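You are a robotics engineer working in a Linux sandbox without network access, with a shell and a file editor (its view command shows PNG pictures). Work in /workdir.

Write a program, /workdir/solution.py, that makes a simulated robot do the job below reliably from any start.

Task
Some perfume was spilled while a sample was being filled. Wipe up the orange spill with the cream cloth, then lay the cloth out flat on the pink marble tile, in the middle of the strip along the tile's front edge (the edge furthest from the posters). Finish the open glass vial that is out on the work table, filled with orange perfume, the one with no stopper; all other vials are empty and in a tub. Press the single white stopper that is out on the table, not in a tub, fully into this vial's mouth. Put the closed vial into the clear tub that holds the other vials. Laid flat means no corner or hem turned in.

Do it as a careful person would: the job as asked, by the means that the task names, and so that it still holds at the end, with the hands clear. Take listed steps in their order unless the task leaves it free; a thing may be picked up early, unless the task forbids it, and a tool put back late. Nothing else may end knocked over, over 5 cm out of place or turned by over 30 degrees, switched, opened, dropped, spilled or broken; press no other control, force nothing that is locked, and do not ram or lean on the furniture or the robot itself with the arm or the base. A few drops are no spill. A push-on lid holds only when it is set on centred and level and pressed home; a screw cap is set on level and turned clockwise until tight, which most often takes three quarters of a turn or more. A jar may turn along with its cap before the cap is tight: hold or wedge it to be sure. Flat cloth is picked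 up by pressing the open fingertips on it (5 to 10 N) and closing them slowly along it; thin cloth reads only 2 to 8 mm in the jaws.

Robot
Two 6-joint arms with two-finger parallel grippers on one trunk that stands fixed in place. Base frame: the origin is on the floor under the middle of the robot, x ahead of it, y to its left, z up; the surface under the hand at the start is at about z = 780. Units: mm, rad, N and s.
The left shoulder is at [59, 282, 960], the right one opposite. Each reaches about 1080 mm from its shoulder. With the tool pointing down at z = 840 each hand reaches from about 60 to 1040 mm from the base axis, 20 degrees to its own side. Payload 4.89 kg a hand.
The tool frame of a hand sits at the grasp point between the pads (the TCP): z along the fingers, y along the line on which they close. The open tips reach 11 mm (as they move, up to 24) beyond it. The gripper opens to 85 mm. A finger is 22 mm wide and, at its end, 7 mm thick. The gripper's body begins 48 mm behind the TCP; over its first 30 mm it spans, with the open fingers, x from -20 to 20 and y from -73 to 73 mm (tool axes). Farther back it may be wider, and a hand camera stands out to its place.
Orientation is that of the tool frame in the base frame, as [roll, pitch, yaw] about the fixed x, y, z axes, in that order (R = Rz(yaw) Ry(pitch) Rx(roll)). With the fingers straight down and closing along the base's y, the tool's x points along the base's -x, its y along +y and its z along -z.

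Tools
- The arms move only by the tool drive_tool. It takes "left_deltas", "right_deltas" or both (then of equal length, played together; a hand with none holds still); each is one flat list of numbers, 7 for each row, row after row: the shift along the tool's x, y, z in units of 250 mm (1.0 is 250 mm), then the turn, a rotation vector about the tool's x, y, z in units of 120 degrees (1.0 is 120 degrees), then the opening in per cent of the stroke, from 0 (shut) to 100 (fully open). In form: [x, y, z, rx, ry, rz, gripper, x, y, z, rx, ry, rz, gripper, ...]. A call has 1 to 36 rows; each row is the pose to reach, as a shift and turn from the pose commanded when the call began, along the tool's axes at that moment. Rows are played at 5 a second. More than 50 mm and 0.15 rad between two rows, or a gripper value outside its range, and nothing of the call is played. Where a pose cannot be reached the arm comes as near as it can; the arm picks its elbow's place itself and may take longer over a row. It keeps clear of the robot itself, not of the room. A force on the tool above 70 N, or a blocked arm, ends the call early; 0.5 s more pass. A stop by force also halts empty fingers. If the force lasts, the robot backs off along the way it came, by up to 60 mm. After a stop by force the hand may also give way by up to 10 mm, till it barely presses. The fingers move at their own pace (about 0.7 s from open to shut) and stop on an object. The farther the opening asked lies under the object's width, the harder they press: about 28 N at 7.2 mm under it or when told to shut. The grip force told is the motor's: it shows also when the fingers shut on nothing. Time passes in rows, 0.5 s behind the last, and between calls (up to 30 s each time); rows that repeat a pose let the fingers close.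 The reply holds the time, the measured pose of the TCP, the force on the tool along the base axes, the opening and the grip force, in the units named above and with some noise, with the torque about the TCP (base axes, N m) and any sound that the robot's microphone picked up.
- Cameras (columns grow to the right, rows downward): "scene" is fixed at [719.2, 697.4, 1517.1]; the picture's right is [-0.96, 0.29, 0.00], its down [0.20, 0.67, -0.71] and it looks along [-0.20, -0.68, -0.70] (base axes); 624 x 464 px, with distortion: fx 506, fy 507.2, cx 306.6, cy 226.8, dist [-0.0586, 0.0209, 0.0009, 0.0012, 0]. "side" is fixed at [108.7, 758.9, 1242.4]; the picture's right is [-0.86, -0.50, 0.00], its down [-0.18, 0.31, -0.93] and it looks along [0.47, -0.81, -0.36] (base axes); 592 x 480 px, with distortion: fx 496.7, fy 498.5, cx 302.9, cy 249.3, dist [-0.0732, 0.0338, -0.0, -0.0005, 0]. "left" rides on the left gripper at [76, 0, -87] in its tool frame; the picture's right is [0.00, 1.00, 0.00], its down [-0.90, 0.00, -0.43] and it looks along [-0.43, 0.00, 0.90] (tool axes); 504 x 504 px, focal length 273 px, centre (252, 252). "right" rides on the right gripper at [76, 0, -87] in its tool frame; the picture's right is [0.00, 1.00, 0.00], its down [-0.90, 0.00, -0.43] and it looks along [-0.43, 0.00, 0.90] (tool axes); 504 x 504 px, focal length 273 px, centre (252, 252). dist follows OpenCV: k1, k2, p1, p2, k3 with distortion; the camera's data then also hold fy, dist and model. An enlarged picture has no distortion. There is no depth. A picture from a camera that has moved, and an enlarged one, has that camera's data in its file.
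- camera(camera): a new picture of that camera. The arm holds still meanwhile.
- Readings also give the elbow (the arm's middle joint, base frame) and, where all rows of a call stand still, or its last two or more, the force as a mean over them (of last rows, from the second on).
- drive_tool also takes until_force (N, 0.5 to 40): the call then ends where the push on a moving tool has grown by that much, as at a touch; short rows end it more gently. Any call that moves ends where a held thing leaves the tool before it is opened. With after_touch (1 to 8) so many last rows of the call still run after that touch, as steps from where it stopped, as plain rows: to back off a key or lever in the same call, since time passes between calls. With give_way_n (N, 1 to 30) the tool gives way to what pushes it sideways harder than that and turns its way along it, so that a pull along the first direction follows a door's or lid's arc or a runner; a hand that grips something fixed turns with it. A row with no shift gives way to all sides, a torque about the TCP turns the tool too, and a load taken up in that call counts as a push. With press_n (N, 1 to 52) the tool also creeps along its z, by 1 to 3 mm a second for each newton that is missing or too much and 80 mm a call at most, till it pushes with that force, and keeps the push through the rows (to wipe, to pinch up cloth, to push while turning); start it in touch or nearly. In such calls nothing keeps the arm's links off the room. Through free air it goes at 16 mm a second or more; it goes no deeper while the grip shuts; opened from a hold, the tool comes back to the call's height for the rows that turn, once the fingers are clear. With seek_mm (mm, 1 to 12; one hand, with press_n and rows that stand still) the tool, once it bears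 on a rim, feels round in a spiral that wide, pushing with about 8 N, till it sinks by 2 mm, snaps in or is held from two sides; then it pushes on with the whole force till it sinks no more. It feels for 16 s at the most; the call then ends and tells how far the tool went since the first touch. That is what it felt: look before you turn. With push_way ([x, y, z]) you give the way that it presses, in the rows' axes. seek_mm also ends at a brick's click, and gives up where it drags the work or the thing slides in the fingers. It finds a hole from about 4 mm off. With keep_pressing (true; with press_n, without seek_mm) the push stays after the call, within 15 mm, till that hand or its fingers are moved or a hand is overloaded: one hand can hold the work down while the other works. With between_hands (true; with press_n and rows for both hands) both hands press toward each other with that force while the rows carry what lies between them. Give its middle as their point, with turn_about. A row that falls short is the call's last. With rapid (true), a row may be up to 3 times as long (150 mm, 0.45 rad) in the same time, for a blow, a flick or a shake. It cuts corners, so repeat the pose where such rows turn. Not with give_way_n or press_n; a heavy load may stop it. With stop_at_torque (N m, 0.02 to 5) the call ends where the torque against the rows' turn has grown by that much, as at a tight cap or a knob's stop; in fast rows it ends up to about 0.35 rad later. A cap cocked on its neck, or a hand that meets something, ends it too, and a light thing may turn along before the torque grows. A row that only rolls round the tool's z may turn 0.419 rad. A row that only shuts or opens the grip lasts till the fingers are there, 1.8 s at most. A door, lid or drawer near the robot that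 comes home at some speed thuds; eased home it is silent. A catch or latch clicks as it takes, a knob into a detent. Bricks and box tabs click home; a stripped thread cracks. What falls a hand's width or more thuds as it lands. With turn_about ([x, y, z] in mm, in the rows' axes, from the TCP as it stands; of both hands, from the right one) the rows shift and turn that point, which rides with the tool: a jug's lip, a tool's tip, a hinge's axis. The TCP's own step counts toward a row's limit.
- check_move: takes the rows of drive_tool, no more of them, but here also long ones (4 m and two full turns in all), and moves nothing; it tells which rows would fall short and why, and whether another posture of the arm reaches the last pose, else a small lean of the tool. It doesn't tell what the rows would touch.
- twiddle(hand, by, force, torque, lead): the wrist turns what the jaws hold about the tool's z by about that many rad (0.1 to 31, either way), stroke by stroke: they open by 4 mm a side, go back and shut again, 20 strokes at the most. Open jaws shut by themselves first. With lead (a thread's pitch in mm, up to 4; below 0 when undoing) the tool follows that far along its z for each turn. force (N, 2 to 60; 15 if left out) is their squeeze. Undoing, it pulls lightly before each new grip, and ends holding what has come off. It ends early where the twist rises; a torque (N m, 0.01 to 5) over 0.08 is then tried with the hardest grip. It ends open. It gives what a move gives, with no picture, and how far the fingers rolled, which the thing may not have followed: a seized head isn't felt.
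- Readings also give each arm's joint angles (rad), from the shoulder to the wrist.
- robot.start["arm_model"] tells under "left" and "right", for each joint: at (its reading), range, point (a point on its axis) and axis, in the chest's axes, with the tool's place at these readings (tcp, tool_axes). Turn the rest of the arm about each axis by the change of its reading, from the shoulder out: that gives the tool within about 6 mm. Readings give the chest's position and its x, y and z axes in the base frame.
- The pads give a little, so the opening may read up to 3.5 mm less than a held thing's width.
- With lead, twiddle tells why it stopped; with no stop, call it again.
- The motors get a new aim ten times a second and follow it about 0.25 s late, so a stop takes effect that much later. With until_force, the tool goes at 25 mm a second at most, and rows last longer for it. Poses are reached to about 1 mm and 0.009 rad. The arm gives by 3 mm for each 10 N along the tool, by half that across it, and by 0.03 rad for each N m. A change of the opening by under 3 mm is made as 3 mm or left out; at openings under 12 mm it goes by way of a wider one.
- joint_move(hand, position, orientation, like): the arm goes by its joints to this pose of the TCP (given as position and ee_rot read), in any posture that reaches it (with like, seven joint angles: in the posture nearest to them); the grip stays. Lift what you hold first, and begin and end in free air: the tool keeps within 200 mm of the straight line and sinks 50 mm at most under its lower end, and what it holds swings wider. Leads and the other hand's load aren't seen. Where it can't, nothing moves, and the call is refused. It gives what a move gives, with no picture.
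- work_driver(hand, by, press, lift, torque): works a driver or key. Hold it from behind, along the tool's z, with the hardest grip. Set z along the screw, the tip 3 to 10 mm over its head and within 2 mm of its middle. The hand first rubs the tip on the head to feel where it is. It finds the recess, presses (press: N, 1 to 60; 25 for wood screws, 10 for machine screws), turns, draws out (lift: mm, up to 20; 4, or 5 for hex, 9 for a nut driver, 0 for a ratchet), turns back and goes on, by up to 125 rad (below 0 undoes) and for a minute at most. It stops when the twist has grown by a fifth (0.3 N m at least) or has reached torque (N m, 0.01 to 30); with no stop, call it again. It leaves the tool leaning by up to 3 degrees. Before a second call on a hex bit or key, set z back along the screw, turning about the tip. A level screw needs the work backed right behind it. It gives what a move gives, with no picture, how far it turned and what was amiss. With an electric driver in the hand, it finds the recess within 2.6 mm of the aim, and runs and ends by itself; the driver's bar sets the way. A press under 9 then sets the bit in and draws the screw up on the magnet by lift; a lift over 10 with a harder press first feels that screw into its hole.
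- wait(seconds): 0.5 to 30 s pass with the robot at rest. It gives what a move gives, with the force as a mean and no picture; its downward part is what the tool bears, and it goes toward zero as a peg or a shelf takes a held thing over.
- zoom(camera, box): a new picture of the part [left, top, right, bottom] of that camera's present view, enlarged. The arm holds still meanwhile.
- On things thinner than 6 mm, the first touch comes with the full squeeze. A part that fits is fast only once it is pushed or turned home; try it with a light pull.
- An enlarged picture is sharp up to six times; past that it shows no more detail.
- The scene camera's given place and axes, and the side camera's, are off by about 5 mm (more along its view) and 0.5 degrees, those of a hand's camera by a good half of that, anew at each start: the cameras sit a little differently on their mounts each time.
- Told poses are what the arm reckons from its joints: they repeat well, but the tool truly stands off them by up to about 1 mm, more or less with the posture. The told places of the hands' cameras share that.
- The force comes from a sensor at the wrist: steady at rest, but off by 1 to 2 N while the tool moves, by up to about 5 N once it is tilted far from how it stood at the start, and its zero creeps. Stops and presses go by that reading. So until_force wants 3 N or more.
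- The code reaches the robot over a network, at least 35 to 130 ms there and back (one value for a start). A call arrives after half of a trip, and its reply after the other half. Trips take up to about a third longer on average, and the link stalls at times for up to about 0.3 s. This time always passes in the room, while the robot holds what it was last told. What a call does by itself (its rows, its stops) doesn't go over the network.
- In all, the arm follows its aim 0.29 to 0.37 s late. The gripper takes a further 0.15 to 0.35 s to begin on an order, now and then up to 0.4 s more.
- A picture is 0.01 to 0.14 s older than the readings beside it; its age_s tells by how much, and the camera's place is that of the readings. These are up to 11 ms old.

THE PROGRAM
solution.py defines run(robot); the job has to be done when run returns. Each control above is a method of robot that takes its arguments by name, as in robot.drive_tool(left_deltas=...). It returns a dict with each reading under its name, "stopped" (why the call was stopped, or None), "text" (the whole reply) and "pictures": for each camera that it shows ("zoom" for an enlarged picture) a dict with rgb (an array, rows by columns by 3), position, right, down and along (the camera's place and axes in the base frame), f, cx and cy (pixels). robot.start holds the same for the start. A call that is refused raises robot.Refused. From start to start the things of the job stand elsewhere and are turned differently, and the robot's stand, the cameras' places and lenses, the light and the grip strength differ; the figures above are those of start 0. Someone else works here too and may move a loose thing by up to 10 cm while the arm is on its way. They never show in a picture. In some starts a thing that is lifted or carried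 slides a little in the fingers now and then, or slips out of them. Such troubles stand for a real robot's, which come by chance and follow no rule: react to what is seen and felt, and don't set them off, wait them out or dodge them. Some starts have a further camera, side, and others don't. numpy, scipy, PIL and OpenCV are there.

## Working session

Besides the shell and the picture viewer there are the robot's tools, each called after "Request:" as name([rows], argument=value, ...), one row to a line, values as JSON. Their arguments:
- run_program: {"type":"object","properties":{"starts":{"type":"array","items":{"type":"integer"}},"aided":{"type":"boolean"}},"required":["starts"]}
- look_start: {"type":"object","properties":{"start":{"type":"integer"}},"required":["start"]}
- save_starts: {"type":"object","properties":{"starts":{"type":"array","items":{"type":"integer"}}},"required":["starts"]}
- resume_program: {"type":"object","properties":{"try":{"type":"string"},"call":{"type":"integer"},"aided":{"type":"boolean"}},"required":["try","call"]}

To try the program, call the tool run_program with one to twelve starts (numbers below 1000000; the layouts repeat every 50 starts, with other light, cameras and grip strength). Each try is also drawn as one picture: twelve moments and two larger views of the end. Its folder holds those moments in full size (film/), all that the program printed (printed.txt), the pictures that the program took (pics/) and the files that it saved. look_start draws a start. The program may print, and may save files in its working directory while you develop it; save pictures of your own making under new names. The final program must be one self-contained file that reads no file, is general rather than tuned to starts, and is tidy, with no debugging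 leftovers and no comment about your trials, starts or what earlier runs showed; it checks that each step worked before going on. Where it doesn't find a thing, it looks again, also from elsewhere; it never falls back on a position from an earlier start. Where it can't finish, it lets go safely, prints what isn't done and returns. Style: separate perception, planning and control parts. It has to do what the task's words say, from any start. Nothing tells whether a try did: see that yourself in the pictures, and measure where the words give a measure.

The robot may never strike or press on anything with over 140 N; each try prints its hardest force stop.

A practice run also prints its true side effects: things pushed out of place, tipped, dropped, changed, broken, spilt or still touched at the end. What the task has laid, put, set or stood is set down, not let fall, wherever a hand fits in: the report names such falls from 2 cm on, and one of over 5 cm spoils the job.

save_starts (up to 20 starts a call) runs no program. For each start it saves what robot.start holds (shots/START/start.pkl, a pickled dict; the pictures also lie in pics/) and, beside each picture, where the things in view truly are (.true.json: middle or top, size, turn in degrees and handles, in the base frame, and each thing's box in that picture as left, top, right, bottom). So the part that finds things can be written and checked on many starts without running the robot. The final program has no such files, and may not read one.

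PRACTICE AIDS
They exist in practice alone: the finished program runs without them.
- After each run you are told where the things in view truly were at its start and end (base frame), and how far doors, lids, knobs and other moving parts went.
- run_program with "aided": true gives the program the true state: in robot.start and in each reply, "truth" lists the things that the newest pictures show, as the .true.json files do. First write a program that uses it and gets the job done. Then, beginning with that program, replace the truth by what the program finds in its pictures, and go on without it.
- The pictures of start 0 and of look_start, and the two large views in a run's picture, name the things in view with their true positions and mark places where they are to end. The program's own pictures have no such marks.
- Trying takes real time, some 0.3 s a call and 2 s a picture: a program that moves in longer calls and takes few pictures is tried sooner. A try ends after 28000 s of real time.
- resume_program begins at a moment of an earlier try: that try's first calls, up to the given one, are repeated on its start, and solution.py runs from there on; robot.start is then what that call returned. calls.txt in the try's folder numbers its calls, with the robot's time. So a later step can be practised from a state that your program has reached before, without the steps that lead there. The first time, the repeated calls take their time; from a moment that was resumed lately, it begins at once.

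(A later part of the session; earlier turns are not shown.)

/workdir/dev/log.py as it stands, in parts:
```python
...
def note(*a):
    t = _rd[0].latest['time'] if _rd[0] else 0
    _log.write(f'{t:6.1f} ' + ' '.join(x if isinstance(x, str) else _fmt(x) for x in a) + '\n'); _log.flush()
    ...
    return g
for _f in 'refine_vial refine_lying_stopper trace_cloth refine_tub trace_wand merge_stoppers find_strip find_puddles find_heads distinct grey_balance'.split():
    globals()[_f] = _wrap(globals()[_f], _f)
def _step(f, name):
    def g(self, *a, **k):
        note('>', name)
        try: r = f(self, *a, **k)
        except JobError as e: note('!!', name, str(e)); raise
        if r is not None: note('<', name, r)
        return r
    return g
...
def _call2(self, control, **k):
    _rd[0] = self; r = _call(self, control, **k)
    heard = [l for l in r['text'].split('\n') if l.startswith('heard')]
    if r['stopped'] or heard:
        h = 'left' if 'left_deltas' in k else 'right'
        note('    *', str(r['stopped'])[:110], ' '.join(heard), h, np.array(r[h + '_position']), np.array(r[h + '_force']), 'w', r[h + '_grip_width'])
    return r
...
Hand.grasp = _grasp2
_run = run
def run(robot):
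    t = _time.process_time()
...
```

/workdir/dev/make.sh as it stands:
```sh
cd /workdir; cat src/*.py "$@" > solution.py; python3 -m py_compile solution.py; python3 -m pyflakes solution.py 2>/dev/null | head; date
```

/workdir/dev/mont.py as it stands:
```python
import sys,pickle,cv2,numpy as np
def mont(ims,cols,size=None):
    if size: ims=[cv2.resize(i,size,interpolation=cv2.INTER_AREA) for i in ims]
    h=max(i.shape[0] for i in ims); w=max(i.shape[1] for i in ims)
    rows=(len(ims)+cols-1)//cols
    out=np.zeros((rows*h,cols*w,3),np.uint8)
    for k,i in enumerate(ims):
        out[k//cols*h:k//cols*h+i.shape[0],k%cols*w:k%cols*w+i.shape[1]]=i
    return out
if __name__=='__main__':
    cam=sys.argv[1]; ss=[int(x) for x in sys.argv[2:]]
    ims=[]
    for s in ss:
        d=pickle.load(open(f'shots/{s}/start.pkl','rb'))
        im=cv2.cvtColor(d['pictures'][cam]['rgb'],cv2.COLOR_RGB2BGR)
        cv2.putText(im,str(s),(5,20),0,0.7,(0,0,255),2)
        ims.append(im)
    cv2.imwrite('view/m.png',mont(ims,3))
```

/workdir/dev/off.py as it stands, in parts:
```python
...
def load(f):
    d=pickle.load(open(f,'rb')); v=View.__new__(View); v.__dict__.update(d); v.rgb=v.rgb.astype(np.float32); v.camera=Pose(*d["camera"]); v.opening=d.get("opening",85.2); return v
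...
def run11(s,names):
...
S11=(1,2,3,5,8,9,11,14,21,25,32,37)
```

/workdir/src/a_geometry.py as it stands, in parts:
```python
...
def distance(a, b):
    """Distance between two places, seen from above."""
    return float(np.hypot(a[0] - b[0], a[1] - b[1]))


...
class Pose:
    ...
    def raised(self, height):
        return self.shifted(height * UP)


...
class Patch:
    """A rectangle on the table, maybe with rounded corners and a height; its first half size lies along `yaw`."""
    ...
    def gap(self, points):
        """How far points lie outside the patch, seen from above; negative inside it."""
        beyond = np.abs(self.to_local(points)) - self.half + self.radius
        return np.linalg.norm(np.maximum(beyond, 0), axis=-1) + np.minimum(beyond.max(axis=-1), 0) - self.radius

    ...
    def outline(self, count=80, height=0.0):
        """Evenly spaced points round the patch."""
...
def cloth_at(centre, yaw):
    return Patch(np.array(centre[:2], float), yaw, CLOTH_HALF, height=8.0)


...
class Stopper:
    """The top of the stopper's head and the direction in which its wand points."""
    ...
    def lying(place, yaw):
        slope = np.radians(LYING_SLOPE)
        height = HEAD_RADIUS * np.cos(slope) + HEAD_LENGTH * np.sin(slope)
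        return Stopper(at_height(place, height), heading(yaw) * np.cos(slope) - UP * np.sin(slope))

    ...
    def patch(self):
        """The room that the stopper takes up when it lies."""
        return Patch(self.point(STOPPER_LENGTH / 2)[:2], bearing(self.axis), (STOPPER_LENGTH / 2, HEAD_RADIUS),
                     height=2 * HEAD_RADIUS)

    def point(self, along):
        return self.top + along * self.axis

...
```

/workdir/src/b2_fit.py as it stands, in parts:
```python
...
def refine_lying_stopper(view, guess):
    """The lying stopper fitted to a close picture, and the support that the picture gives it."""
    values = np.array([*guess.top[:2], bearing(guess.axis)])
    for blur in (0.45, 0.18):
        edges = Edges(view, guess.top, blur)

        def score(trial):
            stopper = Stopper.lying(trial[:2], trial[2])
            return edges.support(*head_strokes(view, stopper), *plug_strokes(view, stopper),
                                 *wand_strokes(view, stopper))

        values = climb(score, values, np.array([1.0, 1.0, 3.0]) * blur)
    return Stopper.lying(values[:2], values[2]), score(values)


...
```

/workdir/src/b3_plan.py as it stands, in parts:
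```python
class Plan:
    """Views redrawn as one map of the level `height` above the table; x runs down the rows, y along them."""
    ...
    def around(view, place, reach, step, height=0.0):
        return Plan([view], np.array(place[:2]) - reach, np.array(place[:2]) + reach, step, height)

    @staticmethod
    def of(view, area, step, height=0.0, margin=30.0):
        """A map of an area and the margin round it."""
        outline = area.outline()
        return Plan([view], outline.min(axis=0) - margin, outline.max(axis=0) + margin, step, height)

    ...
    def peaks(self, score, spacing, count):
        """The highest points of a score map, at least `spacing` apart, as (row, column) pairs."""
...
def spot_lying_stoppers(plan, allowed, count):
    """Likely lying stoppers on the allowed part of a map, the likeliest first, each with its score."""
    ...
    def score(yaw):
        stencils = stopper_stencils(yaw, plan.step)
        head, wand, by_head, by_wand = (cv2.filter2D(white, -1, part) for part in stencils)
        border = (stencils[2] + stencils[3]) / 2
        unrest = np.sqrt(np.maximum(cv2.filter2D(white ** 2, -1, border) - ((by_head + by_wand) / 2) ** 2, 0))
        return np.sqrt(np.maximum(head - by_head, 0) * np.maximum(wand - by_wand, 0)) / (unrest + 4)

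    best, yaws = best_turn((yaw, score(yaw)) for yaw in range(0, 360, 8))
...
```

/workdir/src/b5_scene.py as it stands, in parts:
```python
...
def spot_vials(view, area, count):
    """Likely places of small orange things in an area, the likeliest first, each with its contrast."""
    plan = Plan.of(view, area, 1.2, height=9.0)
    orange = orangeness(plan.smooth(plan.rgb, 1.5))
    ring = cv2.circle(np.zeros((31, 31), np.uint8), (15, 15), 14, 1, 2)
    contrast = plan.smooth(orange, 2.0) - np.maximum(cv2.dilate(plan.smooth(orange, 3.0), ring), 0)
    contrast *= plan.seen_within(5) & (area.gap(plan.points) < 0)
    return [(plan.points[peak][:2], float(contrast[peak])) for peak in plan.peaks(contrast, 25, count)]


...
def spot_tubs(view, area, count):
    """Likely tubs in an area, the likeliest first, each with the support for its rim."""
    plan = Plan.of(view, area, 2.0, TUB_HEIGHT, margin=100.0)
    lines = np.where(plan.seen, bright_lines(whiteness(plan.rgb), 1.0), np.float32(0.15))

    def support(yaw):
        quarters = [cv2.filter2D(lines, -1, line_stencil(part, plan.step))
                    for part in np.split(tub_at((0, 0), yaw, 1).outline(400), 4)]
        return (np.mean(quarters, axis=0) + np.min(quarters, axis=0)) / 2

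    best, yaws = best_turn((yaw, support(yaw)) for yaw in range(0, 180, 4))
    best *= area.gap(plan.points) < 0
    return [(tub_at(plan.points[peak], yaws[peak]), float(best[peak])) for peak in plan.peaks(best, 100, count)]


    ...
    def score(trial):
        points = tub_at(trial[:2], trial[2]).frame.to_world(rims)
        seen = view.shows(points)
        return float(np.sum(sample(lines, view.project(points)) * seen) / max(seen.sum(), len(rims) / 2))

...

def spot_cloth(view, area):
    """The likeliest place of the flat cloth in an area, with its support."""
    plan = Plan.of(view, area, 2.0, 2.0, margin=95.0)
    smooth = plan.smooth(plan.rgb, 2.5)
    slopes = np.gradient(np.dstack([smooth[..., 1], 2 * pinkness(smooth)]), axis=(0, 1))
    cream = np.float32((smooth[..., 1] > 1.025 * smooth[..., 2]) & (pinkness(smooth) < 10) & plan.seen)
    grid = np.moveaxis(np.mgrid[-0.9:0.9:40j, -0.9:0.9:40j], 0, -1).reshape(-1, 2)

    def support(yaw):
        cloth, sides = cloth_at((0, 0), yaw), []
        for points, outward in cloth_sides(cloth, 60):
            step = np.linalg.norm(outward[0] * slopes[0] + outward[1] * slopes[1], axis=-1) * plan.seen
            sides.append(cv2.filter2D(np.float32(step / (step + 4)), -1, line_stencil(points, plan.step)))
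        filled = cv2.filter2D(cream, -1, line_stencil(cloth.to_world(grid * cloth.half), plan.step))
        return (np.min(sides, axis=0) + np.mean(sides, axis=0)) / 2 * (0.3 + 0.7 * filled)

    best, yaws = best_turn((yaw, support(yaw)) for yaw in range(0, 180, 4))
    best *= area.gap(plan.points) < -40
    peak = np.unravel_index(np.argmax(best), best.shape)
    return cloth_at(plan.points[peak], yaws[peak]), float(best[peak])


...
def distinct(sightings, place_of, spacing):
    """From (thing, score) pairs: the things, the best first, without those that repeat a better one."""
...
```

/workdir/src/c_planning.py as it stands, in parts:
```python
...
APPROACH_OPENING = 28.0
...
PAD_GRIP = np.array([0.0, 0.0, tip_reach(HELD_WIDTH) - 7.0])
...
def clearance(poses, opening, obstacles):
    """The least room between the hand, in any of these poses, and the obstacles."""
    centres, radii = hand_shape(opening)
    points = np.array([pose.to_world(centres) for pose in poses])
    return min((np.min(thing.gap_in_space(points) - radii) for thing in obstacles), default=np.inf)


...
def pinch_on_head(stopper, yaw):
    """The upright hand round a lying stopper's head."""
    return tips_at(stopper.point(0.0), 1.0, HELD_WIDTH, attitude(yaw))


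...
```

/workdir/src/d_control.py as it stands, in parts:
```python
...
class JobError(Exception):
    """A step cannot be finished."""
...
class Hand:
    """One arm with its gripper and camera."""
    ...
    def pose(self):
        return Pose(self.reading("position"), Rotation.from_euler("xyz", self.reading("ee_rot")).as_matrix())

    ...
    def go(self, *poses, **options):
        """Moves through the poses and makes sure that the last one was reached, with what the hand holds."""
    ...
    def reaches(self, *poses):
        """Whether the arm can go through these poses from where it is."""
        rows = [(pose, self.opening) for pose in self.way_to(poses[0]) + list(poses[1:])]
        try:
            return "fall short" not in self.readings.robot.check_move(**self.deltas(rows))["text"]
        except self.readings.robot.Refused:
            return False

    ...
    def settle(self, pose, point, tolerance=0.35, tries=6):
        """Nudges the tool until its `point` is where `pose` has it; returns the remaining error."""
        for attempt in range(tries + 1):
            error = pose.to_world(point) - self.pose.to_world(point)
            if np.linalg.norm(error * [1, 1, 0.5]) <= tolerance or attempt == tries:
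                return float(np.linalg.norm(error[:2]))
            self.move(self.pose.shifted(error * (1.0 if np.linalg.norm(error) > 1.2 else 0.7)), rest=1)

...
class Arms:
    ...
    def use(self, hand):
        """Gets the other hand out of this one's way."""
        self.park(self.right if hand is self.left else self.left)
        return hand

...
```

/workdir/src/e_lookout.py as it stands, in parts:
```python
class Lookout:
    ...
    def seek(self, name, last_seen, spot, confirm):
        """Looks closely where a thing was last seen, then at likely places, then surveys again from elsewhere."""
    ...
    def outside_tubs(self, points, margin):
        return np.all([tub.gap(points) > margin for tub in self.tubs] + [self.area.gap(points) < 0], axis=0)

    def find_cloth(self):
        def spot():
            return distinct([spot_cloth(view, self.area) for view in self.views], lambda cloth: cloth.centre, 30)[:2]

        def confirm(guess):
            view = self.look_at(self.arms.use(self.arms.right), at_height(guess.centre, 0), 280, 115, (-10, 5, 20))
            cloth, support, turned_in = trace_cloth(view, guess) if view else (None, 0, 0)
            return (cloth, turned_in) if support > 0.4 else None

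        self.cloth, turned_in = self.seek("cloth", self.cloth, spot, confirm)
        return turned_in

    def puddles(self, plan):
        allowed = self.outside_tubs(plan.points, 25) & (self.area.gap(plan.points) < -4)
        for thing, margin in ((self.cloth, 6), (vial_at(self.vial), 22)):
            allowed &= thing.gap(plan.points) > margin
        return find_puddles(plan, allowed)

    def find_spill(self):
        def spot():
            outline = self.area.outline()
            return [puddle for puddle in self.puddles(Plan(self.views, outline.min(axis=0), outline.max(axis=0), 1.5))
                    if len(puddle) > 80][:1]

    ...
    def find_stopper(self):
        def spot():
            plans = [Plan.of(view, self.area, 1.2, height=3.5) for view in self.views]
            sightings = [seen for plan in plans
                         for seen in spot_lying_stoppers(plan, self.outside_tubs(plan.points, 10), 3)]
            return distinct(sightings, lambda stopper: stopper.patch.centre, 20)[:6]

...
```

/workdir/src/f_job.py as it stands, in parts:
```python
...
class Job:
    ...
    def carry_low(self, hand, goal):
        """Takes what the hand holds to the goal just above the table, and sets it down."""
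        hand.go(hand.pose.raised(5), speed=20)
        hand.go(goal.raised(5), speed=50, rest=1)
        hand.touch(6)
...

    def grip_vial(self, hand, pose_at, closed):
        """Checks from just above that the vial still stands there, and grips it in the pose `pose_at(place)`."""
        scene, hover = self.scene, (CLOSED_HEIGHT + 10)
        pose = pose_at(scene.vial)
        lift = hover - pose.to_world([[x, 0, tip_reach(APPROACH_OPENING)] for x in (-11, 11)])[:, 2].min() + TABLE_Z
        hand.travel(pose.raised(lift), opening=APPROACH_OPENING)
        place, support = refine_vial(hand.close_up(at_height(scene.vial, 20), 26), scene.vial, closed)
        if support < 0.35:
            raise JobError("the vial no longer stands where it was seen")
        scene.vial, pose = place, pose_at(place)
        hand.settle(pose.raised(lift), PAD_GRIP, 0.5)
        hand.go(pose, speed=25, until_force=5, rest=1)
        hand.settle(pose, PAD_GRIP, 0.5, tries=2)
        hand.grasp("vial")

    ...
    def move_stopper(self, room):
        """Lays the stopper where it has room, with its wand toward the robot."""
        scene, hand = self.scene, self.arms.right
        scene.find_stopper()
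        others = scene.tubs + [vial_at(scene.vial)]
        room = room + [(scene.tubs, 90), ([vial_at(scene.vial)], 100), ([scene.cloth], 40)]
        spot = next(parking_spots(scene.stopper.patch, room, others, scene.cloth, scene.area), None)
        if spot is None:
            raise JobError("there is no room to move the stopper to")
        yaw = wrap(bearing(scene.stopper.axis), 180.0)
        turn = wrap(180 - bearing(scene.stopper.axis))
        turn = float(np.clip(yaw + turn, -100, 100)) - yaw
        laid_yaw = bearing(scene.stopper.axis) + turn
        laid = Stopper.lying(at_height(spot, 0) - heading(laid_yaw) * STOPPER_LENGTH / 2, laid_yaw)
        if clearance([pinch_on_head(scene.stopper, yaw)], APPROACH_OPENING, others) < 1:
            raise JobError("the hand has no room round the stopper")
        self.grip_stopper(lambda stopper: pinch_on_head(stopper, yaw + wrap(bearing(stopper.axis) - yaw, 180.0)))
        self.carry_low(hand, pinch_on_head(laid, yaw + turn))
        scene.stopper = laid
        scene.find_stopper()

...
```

Request:
run_program(starts=[1,6])

```text
start 1: the program ran to its end; ended at 345 s after 221 calls; force stops 0; side effects: none; picture: runs/013_start1/film.png
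truly, at the start (base frame, mm): cleaning cloth middle [804.0, 65.0, 784.0], its own corners [[751.0, 141.0, 785.0], [723.0, 24.0, 783.0], [856.0, -10.0, 784.0], [883.0, 104.0, 786.0]], 98% lying open; pink tile front edge top [680.0, 50.0, 780.0], turned -90.0 degrees; glass vial middle [695.0, 143.0, 798.0], turned 146.0 degrees; vial tub top [852.0, 266.0, 782.0], turned 13.0 degrees; vial stopper middle [560.0, -49.0, 783.0], turned 54.0 degrees; vial stopper middle [794.0, -171.0, 794.0], turned -130.0 degrees; vial stopper middle [795.0, -164.0, 785.0], turned -127.0 degrees; vial stopper middle [794.0, -166.0, 789.0], turned -145.0 degrees; vial stopper middle [800.0, -162.0, 788.0], turned -173.0 degrees; vial stopper middle [795.0, -175.0, 788.0], turned -4.0 degrees; vial stopper middle [813.0, -162.0, 788.0], turned -118.0 degrees; vial stopper middle [815.0, -189.0, 798.0], turned -152.0 degrees; vial stopper middle [805.0, -154.0, 794.0], turned -103.0 degrees; vial stopper middle [806.0, -206.0, 788.0], turned -111.0 degrees; vial stopper middle [802.0, -170.0, 791.0], turned -58.0 degrees; vial stopper middle [805.0, -181.0, 787.0], turned -123.0 degrees
truly, at the end (base frame, mm): cleaning cloth middle [678.0, 51.0, 782.0], its own corners [[607.0, 114.0, 785.0], [610.0, -9.0, 783.0], [747.0, -10.0, 784.0], [744.0, 110.0, 787.0]], 100% lying open; pink tile front edge top [680.0, 50.0, 780.0], turned -90.0 degrees; glass vial middle [674.0, 173.0, 798.0], turned 146.0 degrees; vial tub top [852.0, 266.0, 782.0], turned 13.0 degrees
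Not done: close the vial (the right hand was held up (out of reach)).
Not done: put the vial into the tub (the vial is still open).

start 6: the program ran to its end; ended at 543 s after 312 calls; force stops 0; side effects: none; picture: runs/013_start6/film.png
truly, at the start (base frame, mm): cleaning cloth middle [804.0, 15.0, 784.0], its own corners [[751.0, 91.0, 785.0], [723.0, -26.0, 783.0], [856.0, -60.0, 784.0], [883.0, 54.0, 786.0]], 98% lying open; pink tile front edge top [680.0, 0.0, 780.0], turned -90.0 degrees; glass vial middle [570.0, 41.0, 798.0], turned 105.0 degrees; vial tub top [921.0, 206.0, 782.0], turned -8.0 degrees; vial stopper middle [560.0, -99.0, 783.0], turned 54.0 degrees; vial stopper middle [892.0, 254.0, 804.0], turned 147.0 degrees; vial stopper middle [794.0, -221.0, 794.0], turned -130.0 degrees; vial stopper middle [889.0, 232.0, 804.0], turned -102.0 degrees; vial stopper middle [795.0, -214.0, 785.0], turned -127.0 degrees; vial stopper middle [885.0, 209.0, 804.0], turned 46.0 degrees; vial stopper middle [883.0, 190.0, 804.0], turned 120.0 degrees; vial stopper middle [794.0, -216.0, 789.0], turned -145.0 degrees; vial stopper middle [800.0, -212.0, 788.0], turned -173.0 degrees; vial stopper middle [878.0, 164.0, 804.0], turned -166.0 degrees; vial stopper middle [795.0, -225.0, 788.0], turned -4.0 degrees; vial stopper middle [813.0, -212.0, 788.0], turned -118.0 degrees
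truly, at the end (base frame, mm): cleaning cloth middle [677.0, 1.0, 782.0], its own corners [[606.0, 64.0, 785.0], [609.0, -59.0, 783.0], [747.0, -59.0, 784.0], [743.0, 61.0, 787.0]], 100% lying open; pink tile front edge top [680.0, 0.0, 780.0], turned -90.0 degrees; glass vial middle [551.0, 111.0, 798.0], turned 105.0 degrees; vial tub top [921.0, 206.0, 782.0], turned -8.0 degrees
Not done: close the vial (what the right hand held slipped out).
Not done: put the vial into the tub (the vial is still open).
```

```bash
cd /workdir; cut -c1-170 runs/013_start1/log.txt | head -90; grep '!!' runs/013_start6/log.txt | cut -c1-150 | head -20
```

```text
   0.0 > look_round
   6.1     grey_balance (V3) -> [0.99 1.   0.99]
  15.4     grey_balance (V6) -> [1.01 1.   0.98]
  15.4 > survey
  36.1     find_strip () -> P(679.1,50.3,0.2)
  36.1     distinct () -> (P(851.1,265.9,12.0) P(851.1,-174.1,104.0))
  36.1     distinct () -> ([697.11 142.26] [514.71  43.86] [813.51  12.66])
  54.9     refine_vial (V13) -> ([694.98 142.51] 0.47)
  54.9     distinct () -> (S([881.9  -30.68 786.48],[ 0.66  0.73 -0.15]) S([930.82  20.33 786.48],[-0.71 -0.69 -0.15]) S([576.67 -52.27 786.48],[-0.97  0.21 -0.15]) S([91
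  84.6     refine_lying_stopper (V14) -> (S([883.66 -27.63 786.48],[ 0.69  0.71 -0.15]) 0.49)
  84.6 > wipe
  84.6     distinct () -> (P(804.1,62.9,76.0) P(750.1,80.9,0.0) P(712.1,94.9,84.0) P(658.1,-179.1,0.0))
 104.2     trace_cloth (V15) -> (P(805.5,64.9,75.1) 0.69 1.46)
 104.2     find_puddles () -> ([1108])
 107.6     find_puddles () -> ([2935])
 107.6 > clear_way
 107.6 > move_vial
 116.2     refine_vial (V17) -> ([694.61 143.06] 0.48)
 116.2 > grip_vial
 120.5     refine_vial (V18) -> ([695.12 142.98] 0.51)
 135.2     grasp vial 11.10 16.20 T([695.9 142.6 815.6])
 135.2 > carry_low
 147.0     refine_vial (V19) -> ([674.53 172.76] 0.44)
 147.0 > draw_cloth
 157.1     trace_cloth (V20) -> (P(805.5,66.6,76.8) 0.55 -0.44)
 160.6     * stopped in row 6 (right hand): the force on the tool changed by as much as was asked; the commanded pose now l  right [766.   68.3 800.9] [ 0.1 -0.3  1.6] w 
 173.0     trace_cloth (V21) -> (P(477.1,46.8,89.9) 0.52 1.49)
 173.0 > draw_cloth
 175.7     trace_cloth (V22) -> (P(477.1,46.7,89.7) 0.41 0.51)
 179.2     * stopped in row 6 (right hand): the force on the tool changed by as much as was asked; the commanded pose now l  right [517.1  47.3 801. ] [ 0.2 -0.3  2. ] w 
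 189.3     trace_cloth (V23) -> (P(678.6,51.2,90.0) 0.60 1.05)
 191.9     find_puddles () -> ()
 191.9 > lay_cloth
 194.6     trace_cloth (V25) -> (P(678.3,50.8,90.0) 0.62 1.01)
 194.6 > close_vial
 194.6 > set_stopper
 203.3     refine_vial (V26) -> ([674.57 172.39] 0.44)
 203.3 > stance_for_stopper
 203.3 < stance_for_stopper ([3] T([591.25 285.26 936.43]))
 203.3 > take_stopper
 212.8     refine_lying_stopper (V27) -> (S([882.16 -28.91 786.48],[ 0.7   0.7  -0.15]) 0.48)
 212.8 > move_stopper
 215.3     refine_lying_stopper (V28) -> (S([882.45 -27.76 786.48],[ 0.72  0.68 -0.15]) 0.51)
 215.3 > grip_stopper
 219.0 !! grip_stopper the right hand was held up (out of reach)
 219.0 !! move_stopper the right hand was held up (out of reach)
 219.0 !! take_stopper the right hand was held up (out of reach)
 219.0 !! set_stopper the right hand was held up (out of reach)
 219.0 !! close_vial the right hand was held up (out of reach)
 221.0 > close_vial
 221.0 > set_stopper
 230.7     refine_vial (V29) -> ([674.44 172.5 ] 0.45)
 230.7 > stance_for_stopper
 230.7 < stance_for_stopper ([3] T([591.09 285.36 936.43]))
 230.7 > take_stopper
 240.2     refine_lying_stopper (V30) -> (S([883.66 -28.19 786.48],[ 0.69  0.71 -0.15]) 0.49)
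 240.2 > move_stopper
 242.6     refine_lying_stopper (V31) -> (S([882.22 -28.59 786.48],[ 0.71  0.69 -0.15]) 0.49)
 242.6 > grip_stopper
 246.0 !! grip_stopper the right hand was held up (out of reach)
 246.0 !! move_stopper the right hand was held up (out of reach)
 246.0 !! take_stopper the right hand was held up (out of reach)
 246.0 !! set_stopper the right hand was held up (out of reach)
 246.0 !! close_vial the right hand was held up (out of reach)
 247.9 > close_vial
 247.9 > set_stopper
 257.7     refine_vial (V32) -> ([674.5  172.79] 0.44)
 257.7 > stance_for_stopper
 257.7 < stance_for_stopper ([3] T([591.13 285.62 936.43]))
 257.7 > take_stopper
 267.2     refine_lying_stopper (V33) -> (S([883.13 -28.08 786.48],[ 0.69  0.7  -0.15]) 0.48)
 267.2 > move_stopper
 269.6     refine_lying_stopper (V34) -> (S([882.33 -27.64 786.48],[ 0.72  0.68 -0.15]) 0.51)
 269.6 > grip_stopper
 273.0 !! grip_stopper the right hand was held up (out of reach)
 273.0 !! move_stopper the right hand was held up (out of reach)
 273.0 !! take_stopper the right hand was held up (out of reach)
 273.0 !! set_stopper the right hand was held up (out of reach)
 273.0 !! close_vial the right hand was held up (out of reach)
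 275.0 > close_vial
 275.0 > set_stopper
 284.6     refine_vial (V35) -> ([674.2  172.74] 0.44)
 284.6 > stance_for_stopper
 284.6 < stance_for_stopper ([3] T([590.81 285.56 936.43]))
 284.6 > take_stopper
 294.0     refine_lying_stopper (V36) -> (S([882.46 -27.67 786.48],[ 0.72  0.68 -0.15]) 0.51)
 294.0 > move_stopper
 296.5     refine_lying_stopper (V37) -> (S([882.21 -29.75 786.48],[ 0.69  0.71 -0.15]) 0.47)
 296.5 > grip_stopper
 299.9 !! grip_stopper the right hand was held up (out of reach)
 221.0 !! grip_stopper the fingers missed the stopper
 221.0 !! move_stopper the fingers missed the stopper
 221.0 !! take_stopper the fingers missed the stopper
 221.0 !! set_stopper the fingers missed the stopper
 221.0 !! close_vial the fingers missed the stopper
 262.2 !! grip_stopper the fingers missed the stopper
 262.2 !! move_stopper the fingers missed the stopper
 262.2 !! take_stopper the fingers missed the stopper
 262.2 !! set_stopper the fingers missed the stopper
 262.2 !! close_vial the fingers missed the stopper
 398.0 !! grip_stopper the right hand was held up (out of reach)
 398.0 !! move_stopper the right hand was held up (out of reach)
 398.0 !! take_stopper the right hand was held up (out of reach)
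 398.0 !! set_stopper the right hand was held up (out of reach)
 398.0 !! close_vial the right hand was held up (out of reach)
 423.9 !! grip_stopper the right hand was held up (out of reach)
 423.9 !! move_stopper the right hand was held up (out of reach)
 423.9 !! take_stopper the right hand was held up (out of reach)
 423.9 !! set_stopper the right hand was held up (out of reach)
 423.9 !! close_vial the right hand was held up (out of reach)
```

```bash
cd /workdir && python3 - <<'EOF'
p='/workdir/src/b3_plan.py'; s=open(p).read()
s=s.replace('''        return np.sqrt(np.maximum(head - by_head, 0) * np.maximum(wand - by_wand, 0)) / (unrest + 4)
''','''        head, wand = np.maximum(head - by_head, 0), np.maximum(wand - by_wand, 0.01)
        return np.sqrt(head * wand) * np.minimum(1.3 * head / wand, 1) ** 2 / (unrest + 4)
''')
s=s.replace('''    def of(view, area, step''','''    def of(views, area, step''').replace("return Plan([view], outline.min","return Plan(views, outline.min")
open(p,'w').write(s)
p='/workdir/src/b5_scene.py'; s=open(p).read()
s=s.replace("Plan.of(view, area, 1.2","Plan.of([view], area, 1.2").replace("Plan.of(view, area, 2.0, TUB","Plan.of([view], area, 2.0, TUB")
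s=s.replace('''def spot_cloth(view, area):
    """The likeliest place of the flat cloth in an area, with its support."""
    plan = Plan.of(view, area, 2.0, 2.0, margin=95.0)''','''def spot_cloths(views, area, count):
    """Likely places of the flat cloth in an area, the likeliest first."""
    plan = Plan.of(views, area, 2.0, height=2.0)''')
s=s.replace('''    best *= area.gap(plan.points) < -40
    peak = np.unravel_index(np.argmax(best), best.shape)
    return cloth_at(plan.points[peak], yaws[peak]), float(best[peak])
''','''    best *= area.gap(plan.points) < -40
    return [cloth_at(plan.points[peak], yaws[peak]) for peak in plan.peaks(best, 30, count)]
''')
open(p,'w').write(s)
p='/workdir/src/b2_fit.py'; s=open(p).read()
s=s.replace('''    """The lying stopper fitted to a close picture, and the support that the picture gives it."""''','''    """The lying stopper fitted to a close picture, and the support for the least clear of its parts."""''')
s=s.replace('''    return Stopper.lying(values[:2], values[2]), score(values)
''','''    stopper = Stopper.lying(values[:2], values[2])
    return stopper, min(edges.support(*part(view, stopper)) for part in (head_strokes, plug_strokes, wand_strokes))
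''')
open(p,'w').write(s)
p='/workdir/src/e_lookout.py'; s=open(p).read()
s=s.replace('''        def spot():
            return distinct([spot_cloth(view, self.area) for view in self.views], lambda cloth: cloth.centre, 30)[:2]

''','')
s=s.replace('''self.seek("cloth", self.cloth, spot, confirm)''','''self.seek("cloth", self.cloth, lambda: spot_cloths(self.views, self.area, 3), confirm)''')
s=s.replace('''            outline = self.area.outline()
            return [puddle for puddle in self.puddles(Plan(self.views, outline.min(axis=0), outline.max(axis=0), 1.5))
                    if len(puddle) > 80][:1]''','''            return [puddle for puddle in self.puddles(Plan.of(self.views, self.area, 1.5)) if len(puddle) > 80][:1]''')
s=s.replace('''            plans = [Plan.of(view, self.area, 1.2, height=3.5) for view in self.views]
            sightings = [seen for plan in plans
                         for seen in spot_lying_stoppers(plan, self.outside_tubs(plan.points, 10), 3)]
            return distinct(sightings, lambda stopper: stopper.patch.centre, 20)[:6]''','''            plan = Plan.of(self.views, self.area, 1.2, height=3.5)
            return [stopper for stopper, _ in spot_lying_stoppers(plan, self.outside_tubs(plan.points, 10), 5)]''')
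open(p,'w').write(s)
EOF
cat > dev/t_s.py <<'EOF'
exec(open('/workdir/dev/off.py').read())
def close(v,mid):
    pl=Plan.around(v,mid,36,0.6,3.5); (st,c),=spot_lying_stoppers(pl,pl.seen,1); st,q=refine_lying_stopper(v,st); return f'{c:.1f} {q:.2f}'
for s in S11:
    vs,T,e=run11(s,('nearr','nearl','farr','farl','stop','cloth'))
    t0=time.time()
    area=Patch(np.array([(290+e[0]+340)/2,e[1]]),0,((e[0]+50)/2,300))
    tubs=distinct([x for v in vs[:4] for x in spot_tubs(v,area,2) if x[1]>0.3],lambda t:t.centre,100); t1=time.time()
    pl=Plan.of(vs[:4],area,1.2,3.5); ok=np.all([t.gap(pl.points)>10 for t in tubs]+[area.gap(pl.points)<0],axis=0)
    r=[f"{c:.1f}{'*' if distance(p.point(14),e+[-120,-99,0])<8 else ''}" for p,c in spot_lying_stoppers(pl,ok,4)]; t2=time.time()
    cl=[(c.centre-e[:2]).round() for c in spot_cloths(vs[:4],area,2)]
    print(s,len(tubs),r,cl,'true',close(vs[4],e+[-120,-99,0]),'bud',close(vs[5],e+[215,-66,0]),np.round([t1-t0,t2-t1,time.time()-t2],1))
print(close(load('runs/013_start1/v014.pkl'),[896,-15]))
EOF
python3 dev/t_s.py | sed "s/array//g; s/'//g"
```

```text
1 2 [2.1*, 1.2, 1.2, 1.2] [([126.,  14.]), ([132.,  44.])] true 2.7 0.48 bud 1.1 0.22 [4.5 2.7 1.8]
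2 3 [2.0*, 1.9, 1.4, 1.2] [([124.,  14.]), ([128., 100.])] true 3.3 0.58 bud 0.9 0.22 [4.7 2.7 1.8]
3 4 [3.1*, 1.6, 1.6, 1.3] [([128.,  12.]), ([172., 260.])] true 3.0 0.54 bud 1.8 0.28 [4.9 2.9 2. ]
5 2 [2.7*, 2.3, 1.4, 1.3] [([128.,  14.]), ([102.,  -4.])] true 3.4 0.57 bud 1.1 0.27 [4.9 2.8 1.9]
8 2 [1.8*, 1.7, 1.2, 1.2] [([126.,  12.]), ([138.,  40.])] true 3.1 0.60 bud 1.1 0.31 [5.1 2.9 1.9]
9 2 [2.6*, 2.0, 1.7, 1.5] [([126.,  14.]), ([102.,  -6.])] true 3.1 0.52 bud 1.6 0.21 [5.  2.8 1.9]
11 3 [3.1*, 2.8, 2.2, 1.4] [([128.,  16.]), ([168., 256.])] true 3.2 0.56 bud 1.6 0.23 [5.2 3.  2.2]Traceback (most recent call last):
  File "/workdir/dev/t_s.py", line 12, in <module>
    print(s,len(tubs),r,cl,'true',close(vs[4],e+[-120,-99,0]),'bud',close(vs[5],e+[215,-66,0]),np.round([t1-t0,t2-t1,time.time()-t2],1))
                                                                    ~~~~~^^^^^^^^^^^^^^^^^^^^^
  File "/workdir/dev/t_s.py", line 3, in close
    pl=Plan.around(v,mid,36,0.6,3.5); (st,c),=spot_lying_stoppers(pl,pl.seen,1); st,q=refine_lying_stopper(v,st); return f'{c:.1f} {q:.2f}'
                                      ^^^^^^^
ValueError: not enough values to unpack (expected 1, got 0)
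```

```bash
cd /workdir && python3 - <<'EOF'
p='/workdir/src/f_job.py'; s=open(p).read()
s=s.replace('''        if clearance([pinch_on_head(scene.stopper, yaw)], APPROACH_OPENING, others) < 1:
            raise JobError("the hand has no room round the stopper")''','''        poses = pinch_on_head(scene.stopper, yaw), pinch_on_head(laid, yaw + turn)
        if clearance(poses, APPROACH_OPENING, others) < 1 or not self.arms.use(hand).reaches(*poses):
            raise JobError("the hand has no room round the stopper")''')
s=s.replace("self.carry_low(hand, pinch_on_head(laid, yaw + turn))","self.carry_low(hand, poses[1])")
s=s.replace('''        hand.settle(pose.raised(lift), PAD_GRIP, 0.5)
        hand.go(pose, speed=25, until_force=5, rest=1)
        hand.settle(pose, PAD_GRIP, 0.5, tries=2)
''','''        hand.go(pose.raised(lift - 8), pose, speed=25, until_force=5, rest=1)
        hand.settle(pose, PAD_GRIP, 0.7, tries=3)
''')
open(p,'w').write(s)
p='/workdir/dev/log.py'; s=open(p).read()
s=s.replace("find_heads distinct grey_balance'","find_heads spot_tubs spot_lying_stoppers'")
s=s.replace("str(r['stopped'])[:110]","str(r['stopped']).replace('the force on the tool changed by as much as was asked','touch').split('; the commanded')[0][:110]")
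s=s.replace('''        except JobError as e: note('!!', name, str(e)); raise''','''        except JobError as e:
            if not getattr(e,'seen',0): note('!!', name, str(e)); e.seen=1
            raise''')
s=s.replace("_run = run\n","""_settle = Hand.settle
def _settle2(self, *a, **k):
    r = _settle(self, *a, **k); note('    settle', r); return r
Hand.settle = _settle2
_run = run
""")
open(p,'w').write(s)
EOF
bash dev/make.sh dev/log.py
```

```text
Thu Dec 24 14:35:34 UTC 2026
```

Request:
run_program(starts=[2,9])

```text
start 2: the program ran to its end; ended at 300 s after 195 calls; force stops 0; side effects: none; picture: runs/014_start2/film.png
truly, at the start (base frame, mm): cleaning cloth middle [804.0, 15.0, 784.0], its own corners [[751.0, 91.0, 785.0], [723.0, -26.0, 783.0], [856.0, -60.0, 784.0], [883.0, 54.0, 786.0]], 98% lying open; pink tile front edge top [680.0, 0.0, 780.0], turned -90.0 degrees; glass vial middle [736.0, 244.0, 798.0], turned 3.0 degrees; vial tub top [859.0, 226.0, 782.0], turned 149.0 degrees; vial stopper middle [560.0, -99.0, 783.0], turned 54.0 degrees; vial stopper middle [831.0, 253.0, 804.0], turned 166.0 degrees; vial stopper middle [800.0, 189.0, 804.0], turned 156.0 degrees; vial stopper middle [820.0, 211.0, 804.0], turned -93.0 degrees; vial stopper middle [845.0, 232.0, 804.0], turned 129.0 degrees; vial stopper middle [840.0, 213.0, 804.0], turned 18.0 degrees; vial stopper middle [829.0, 194.0, 804.0], turned -130.0 degrees; glass vial middle [831.0, 253.0, 800.0], turned 166.0 degrees; vial stopper middle [862.0, 297.0, 804.0], turned 28.0 degrees; glass vial middle [800.0, 189.0, 800.0], turned 156.0 degrees; glass vial middle [820.0, 211.0, 800.0], turned -93.0 degrees; vial stopper middle [848.0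, 194.0, 804.0], turned -19.0 degrees
truly, at the end (base frame, mm): cleaning cloth middle [676.0, 0.0, 782.0], its own corners [[606.0, 63.0, 785.0], [607.0, -59.0, 783.0], [744.0, -61.0, 784.0], [743.0, 59.0, 787.0]], 100% lying open; pink tile front edge top [680.0, 0.0, 780.0], turned -90.0 degrees; glass vial middle [736.0, 244.0, 798.0], turned 3.0 degrees; vial tub top [859.0, 226.0, 782.0], turned 149.0 degrees
Not done: close the vial (the left hand was held up (out of reach)).
Not done: put the vial into the tub (the vial is still open).

start 9: the program ran to its end; ended at 338 s after 216 calls; force stops 0; side effects: none; picture: runs/014_start9/film.png
truly, at the start (base frame, mm): cleaning cloth middle [804.0, -35.0, 784.0], its own corners [[751.0, 41.0, 785.0], [723.0, -76.0, 783.0], [856.0, -110.0, 784.0], [883.0, 4.0, 786.0]], 98% lying open; pink tile front edge top [680.0, -50.0, 780.0], turned -90.0 degrees; glass vial middle [733.0, -137.0, 798.0], turned 134.0 degrees; vial tub top [950.0, 138.0, 782.0], turned 5.0 degrees; vial stopper middle [794.0, -266.0, 789.0], turned -145.0 degrees; vial stopper middle [818.0, -312.0, 789.0], turned -92.0 degrees; vial stopper middle [806.0, -306.0, 788.0], turned -111.0 degrees; vial stopper middle [794.0, -271.0, 794.0], turned -130.0 degrees; vial stopper middle [815.0, -289.0, 798.0], turned -152.0 degrees; vial stopper middle [815.0, -323.0, 785.0], turned -85.0 degrees; vial stopper middle [803.0, -300.0, 785.0], turned -36.0 degrees; vial stopper middle [795.0, -275.0, 788.0], turned -4.0 degrees; vial stopper middle [805.0, -281.0, 787.0], turned -123.0 degrees; cotton bud middle [825.0, -279.0, 802.0], turned -138.0 degrees; vial stopper middle [795.0, -264.0, 785.0],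 turned -127.0 degrees; vial stopper middle [822.0, -293.0, 797.0], turned -16.0 degrees
truly, at the end (base frame, mm): cleaning cloth middle [678.0, -50.0, 782.0], its own corners [[606.0, 12.0, 785.0], [610.0, -110.0, 783.0], [747.0, -110.0, 784.0], [743.0, 11.0, 787.0]], 100% lying open; pink tile front edge top [680.0, -50.0, 780.0], turned -90.0 degrees; glass vial middle [733.0, -137.0, 798.0], turned 134.0 degrees; vial tub top [950.0, 138.0, 782.0], turned 5.0 degrees
Not done: close the vial (the left hand was held up (out of reach)).
Not done: put the vial into the tub (the vial is still open).
```

```bash
cd /workdir; ls runs | tail; wc -l src/*.py; grep -n '!!' runs/014_start*/log.txt | cut -c1-200; tail -30 runs/014_start2/log.txt | cut -c1-190
```

```text
011_start32
011_start37
011_start5
011_start8
011_start9
012_start0
013_start1
013_start6
014_start2
014_start9
  215 src/a_geometry.py
  107 src/b1_view.py
  138 src/b2_fit.py
   94 src/b3_plan.py
   66 src/b4_held.py
  237 src/b5_scene.py
  197 src/c_planning.py
  206 src/d_control.py
  163 src/e_lookout.py
  339 src/f_job.py
 1762 total
runs/014_start2/log.txt:80: 256.1 !! survey the left hand was held up (out of reach)
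runs/014_start2/log.txt:85: 263.1 !! survey the left hand was held up (out of reach)
runs/014_start2/log.txt:90: 270.1 !! survey the left hand was held up (out of reach)
runs/014_start2/log.txt:95: 277.1 !! survey the left hand was held up (out of reach)
runs/014_start2/log.txt:100: 284.2 !! survey the left hand was held up (out of reach)
runs/014_start2/log.txt:102: 285.9 !! stow_vial the vial is still open
runs/014_start2/log.txt:104: 287.7 !! stow_vial the vial is still open
runs/014_start2/log.txt:106: 289.5 !! stow_vial the vial is still open
runs/014_start2/log.txt:108: 291.3 !! stow_vial the vial is still open
runs/014_start2/log.txt:110: 293.0 !! stow_vial the vial is still open
runs/014_start9/log.txt:80: 230.5 !! survey the left hand was held up (out of reach)
runs/014_start9/log.txt:85: 253.4 !! survey the left hand was held up (out of reach)
runs/014_start9/log.txt:90: 275.9 !! survey the left hand was held up (out of reach)
runs/014_start9/log.txt:95: 298.6 !! survey the left hand was held up (out of reach)
runs/014_start9/log.txt:100: 322.1 !! survey the left hand was held up (out of reach)
runs/014_start9/log.txt:102: 324.7 !! stow_vial the vial is still open
runs/014_start9/log.txt:104: 326.4 !! stow_vial the vial is still open
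runs/014_start9/log.txt:106: 328.1 !! stow_vial the vial is still open
runs/014_start9/log.txt:108: 329.8 !! stow_vial the vial is still open
runs/014_start9/log.txt:110: 331.6 !! stow_vial the vial is still open
 257.8 > press_stopper
 260.6     refine_vial (V45) -> ([735.7  243.57] 0.33)
 260.6 > survey
 263.1 !! survey the left hand was held up (out of reach)
 264.9 > close_vial
 264.9 > press_stopper
 267.6     refine_vial (V46) -> ([735.52 243.61] 0.33)
 267.6 > survey
 270.1 !! survey the left hand was held up (out of reach)
 271.9 > close_vial
 271.9 > press_stopper
 274.7     refine_vial (V47) -> ([737.04 243.78] 0.33)
 274.7 > survey
 277.1 !! survey the left hand was held up (out of reach)
 278.9 > close_vial
 278.9 > press_stopper
 281.7     refine_vial (V48) -> ([735.73 243.73] 0.34)
 281.7 > survey
 284.2 !! survey the left hand was held up (out of reach)
 285.9 > stow_vial
 285.9 !! stow_vial the vial is still open
 287.7 > stow_vial
 287.7 !! stow_vial the vial is still open
 289.5 > stow_vial
 289.5 !! stow_vial the vial is still open
 291.3 > stow_vial
 291.3 !! stow_vial the vial is still open
 293.0 > stow_vial
 293.0 !! stow_vial the vial is still open
 300.0 end, cpu 35.65
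```

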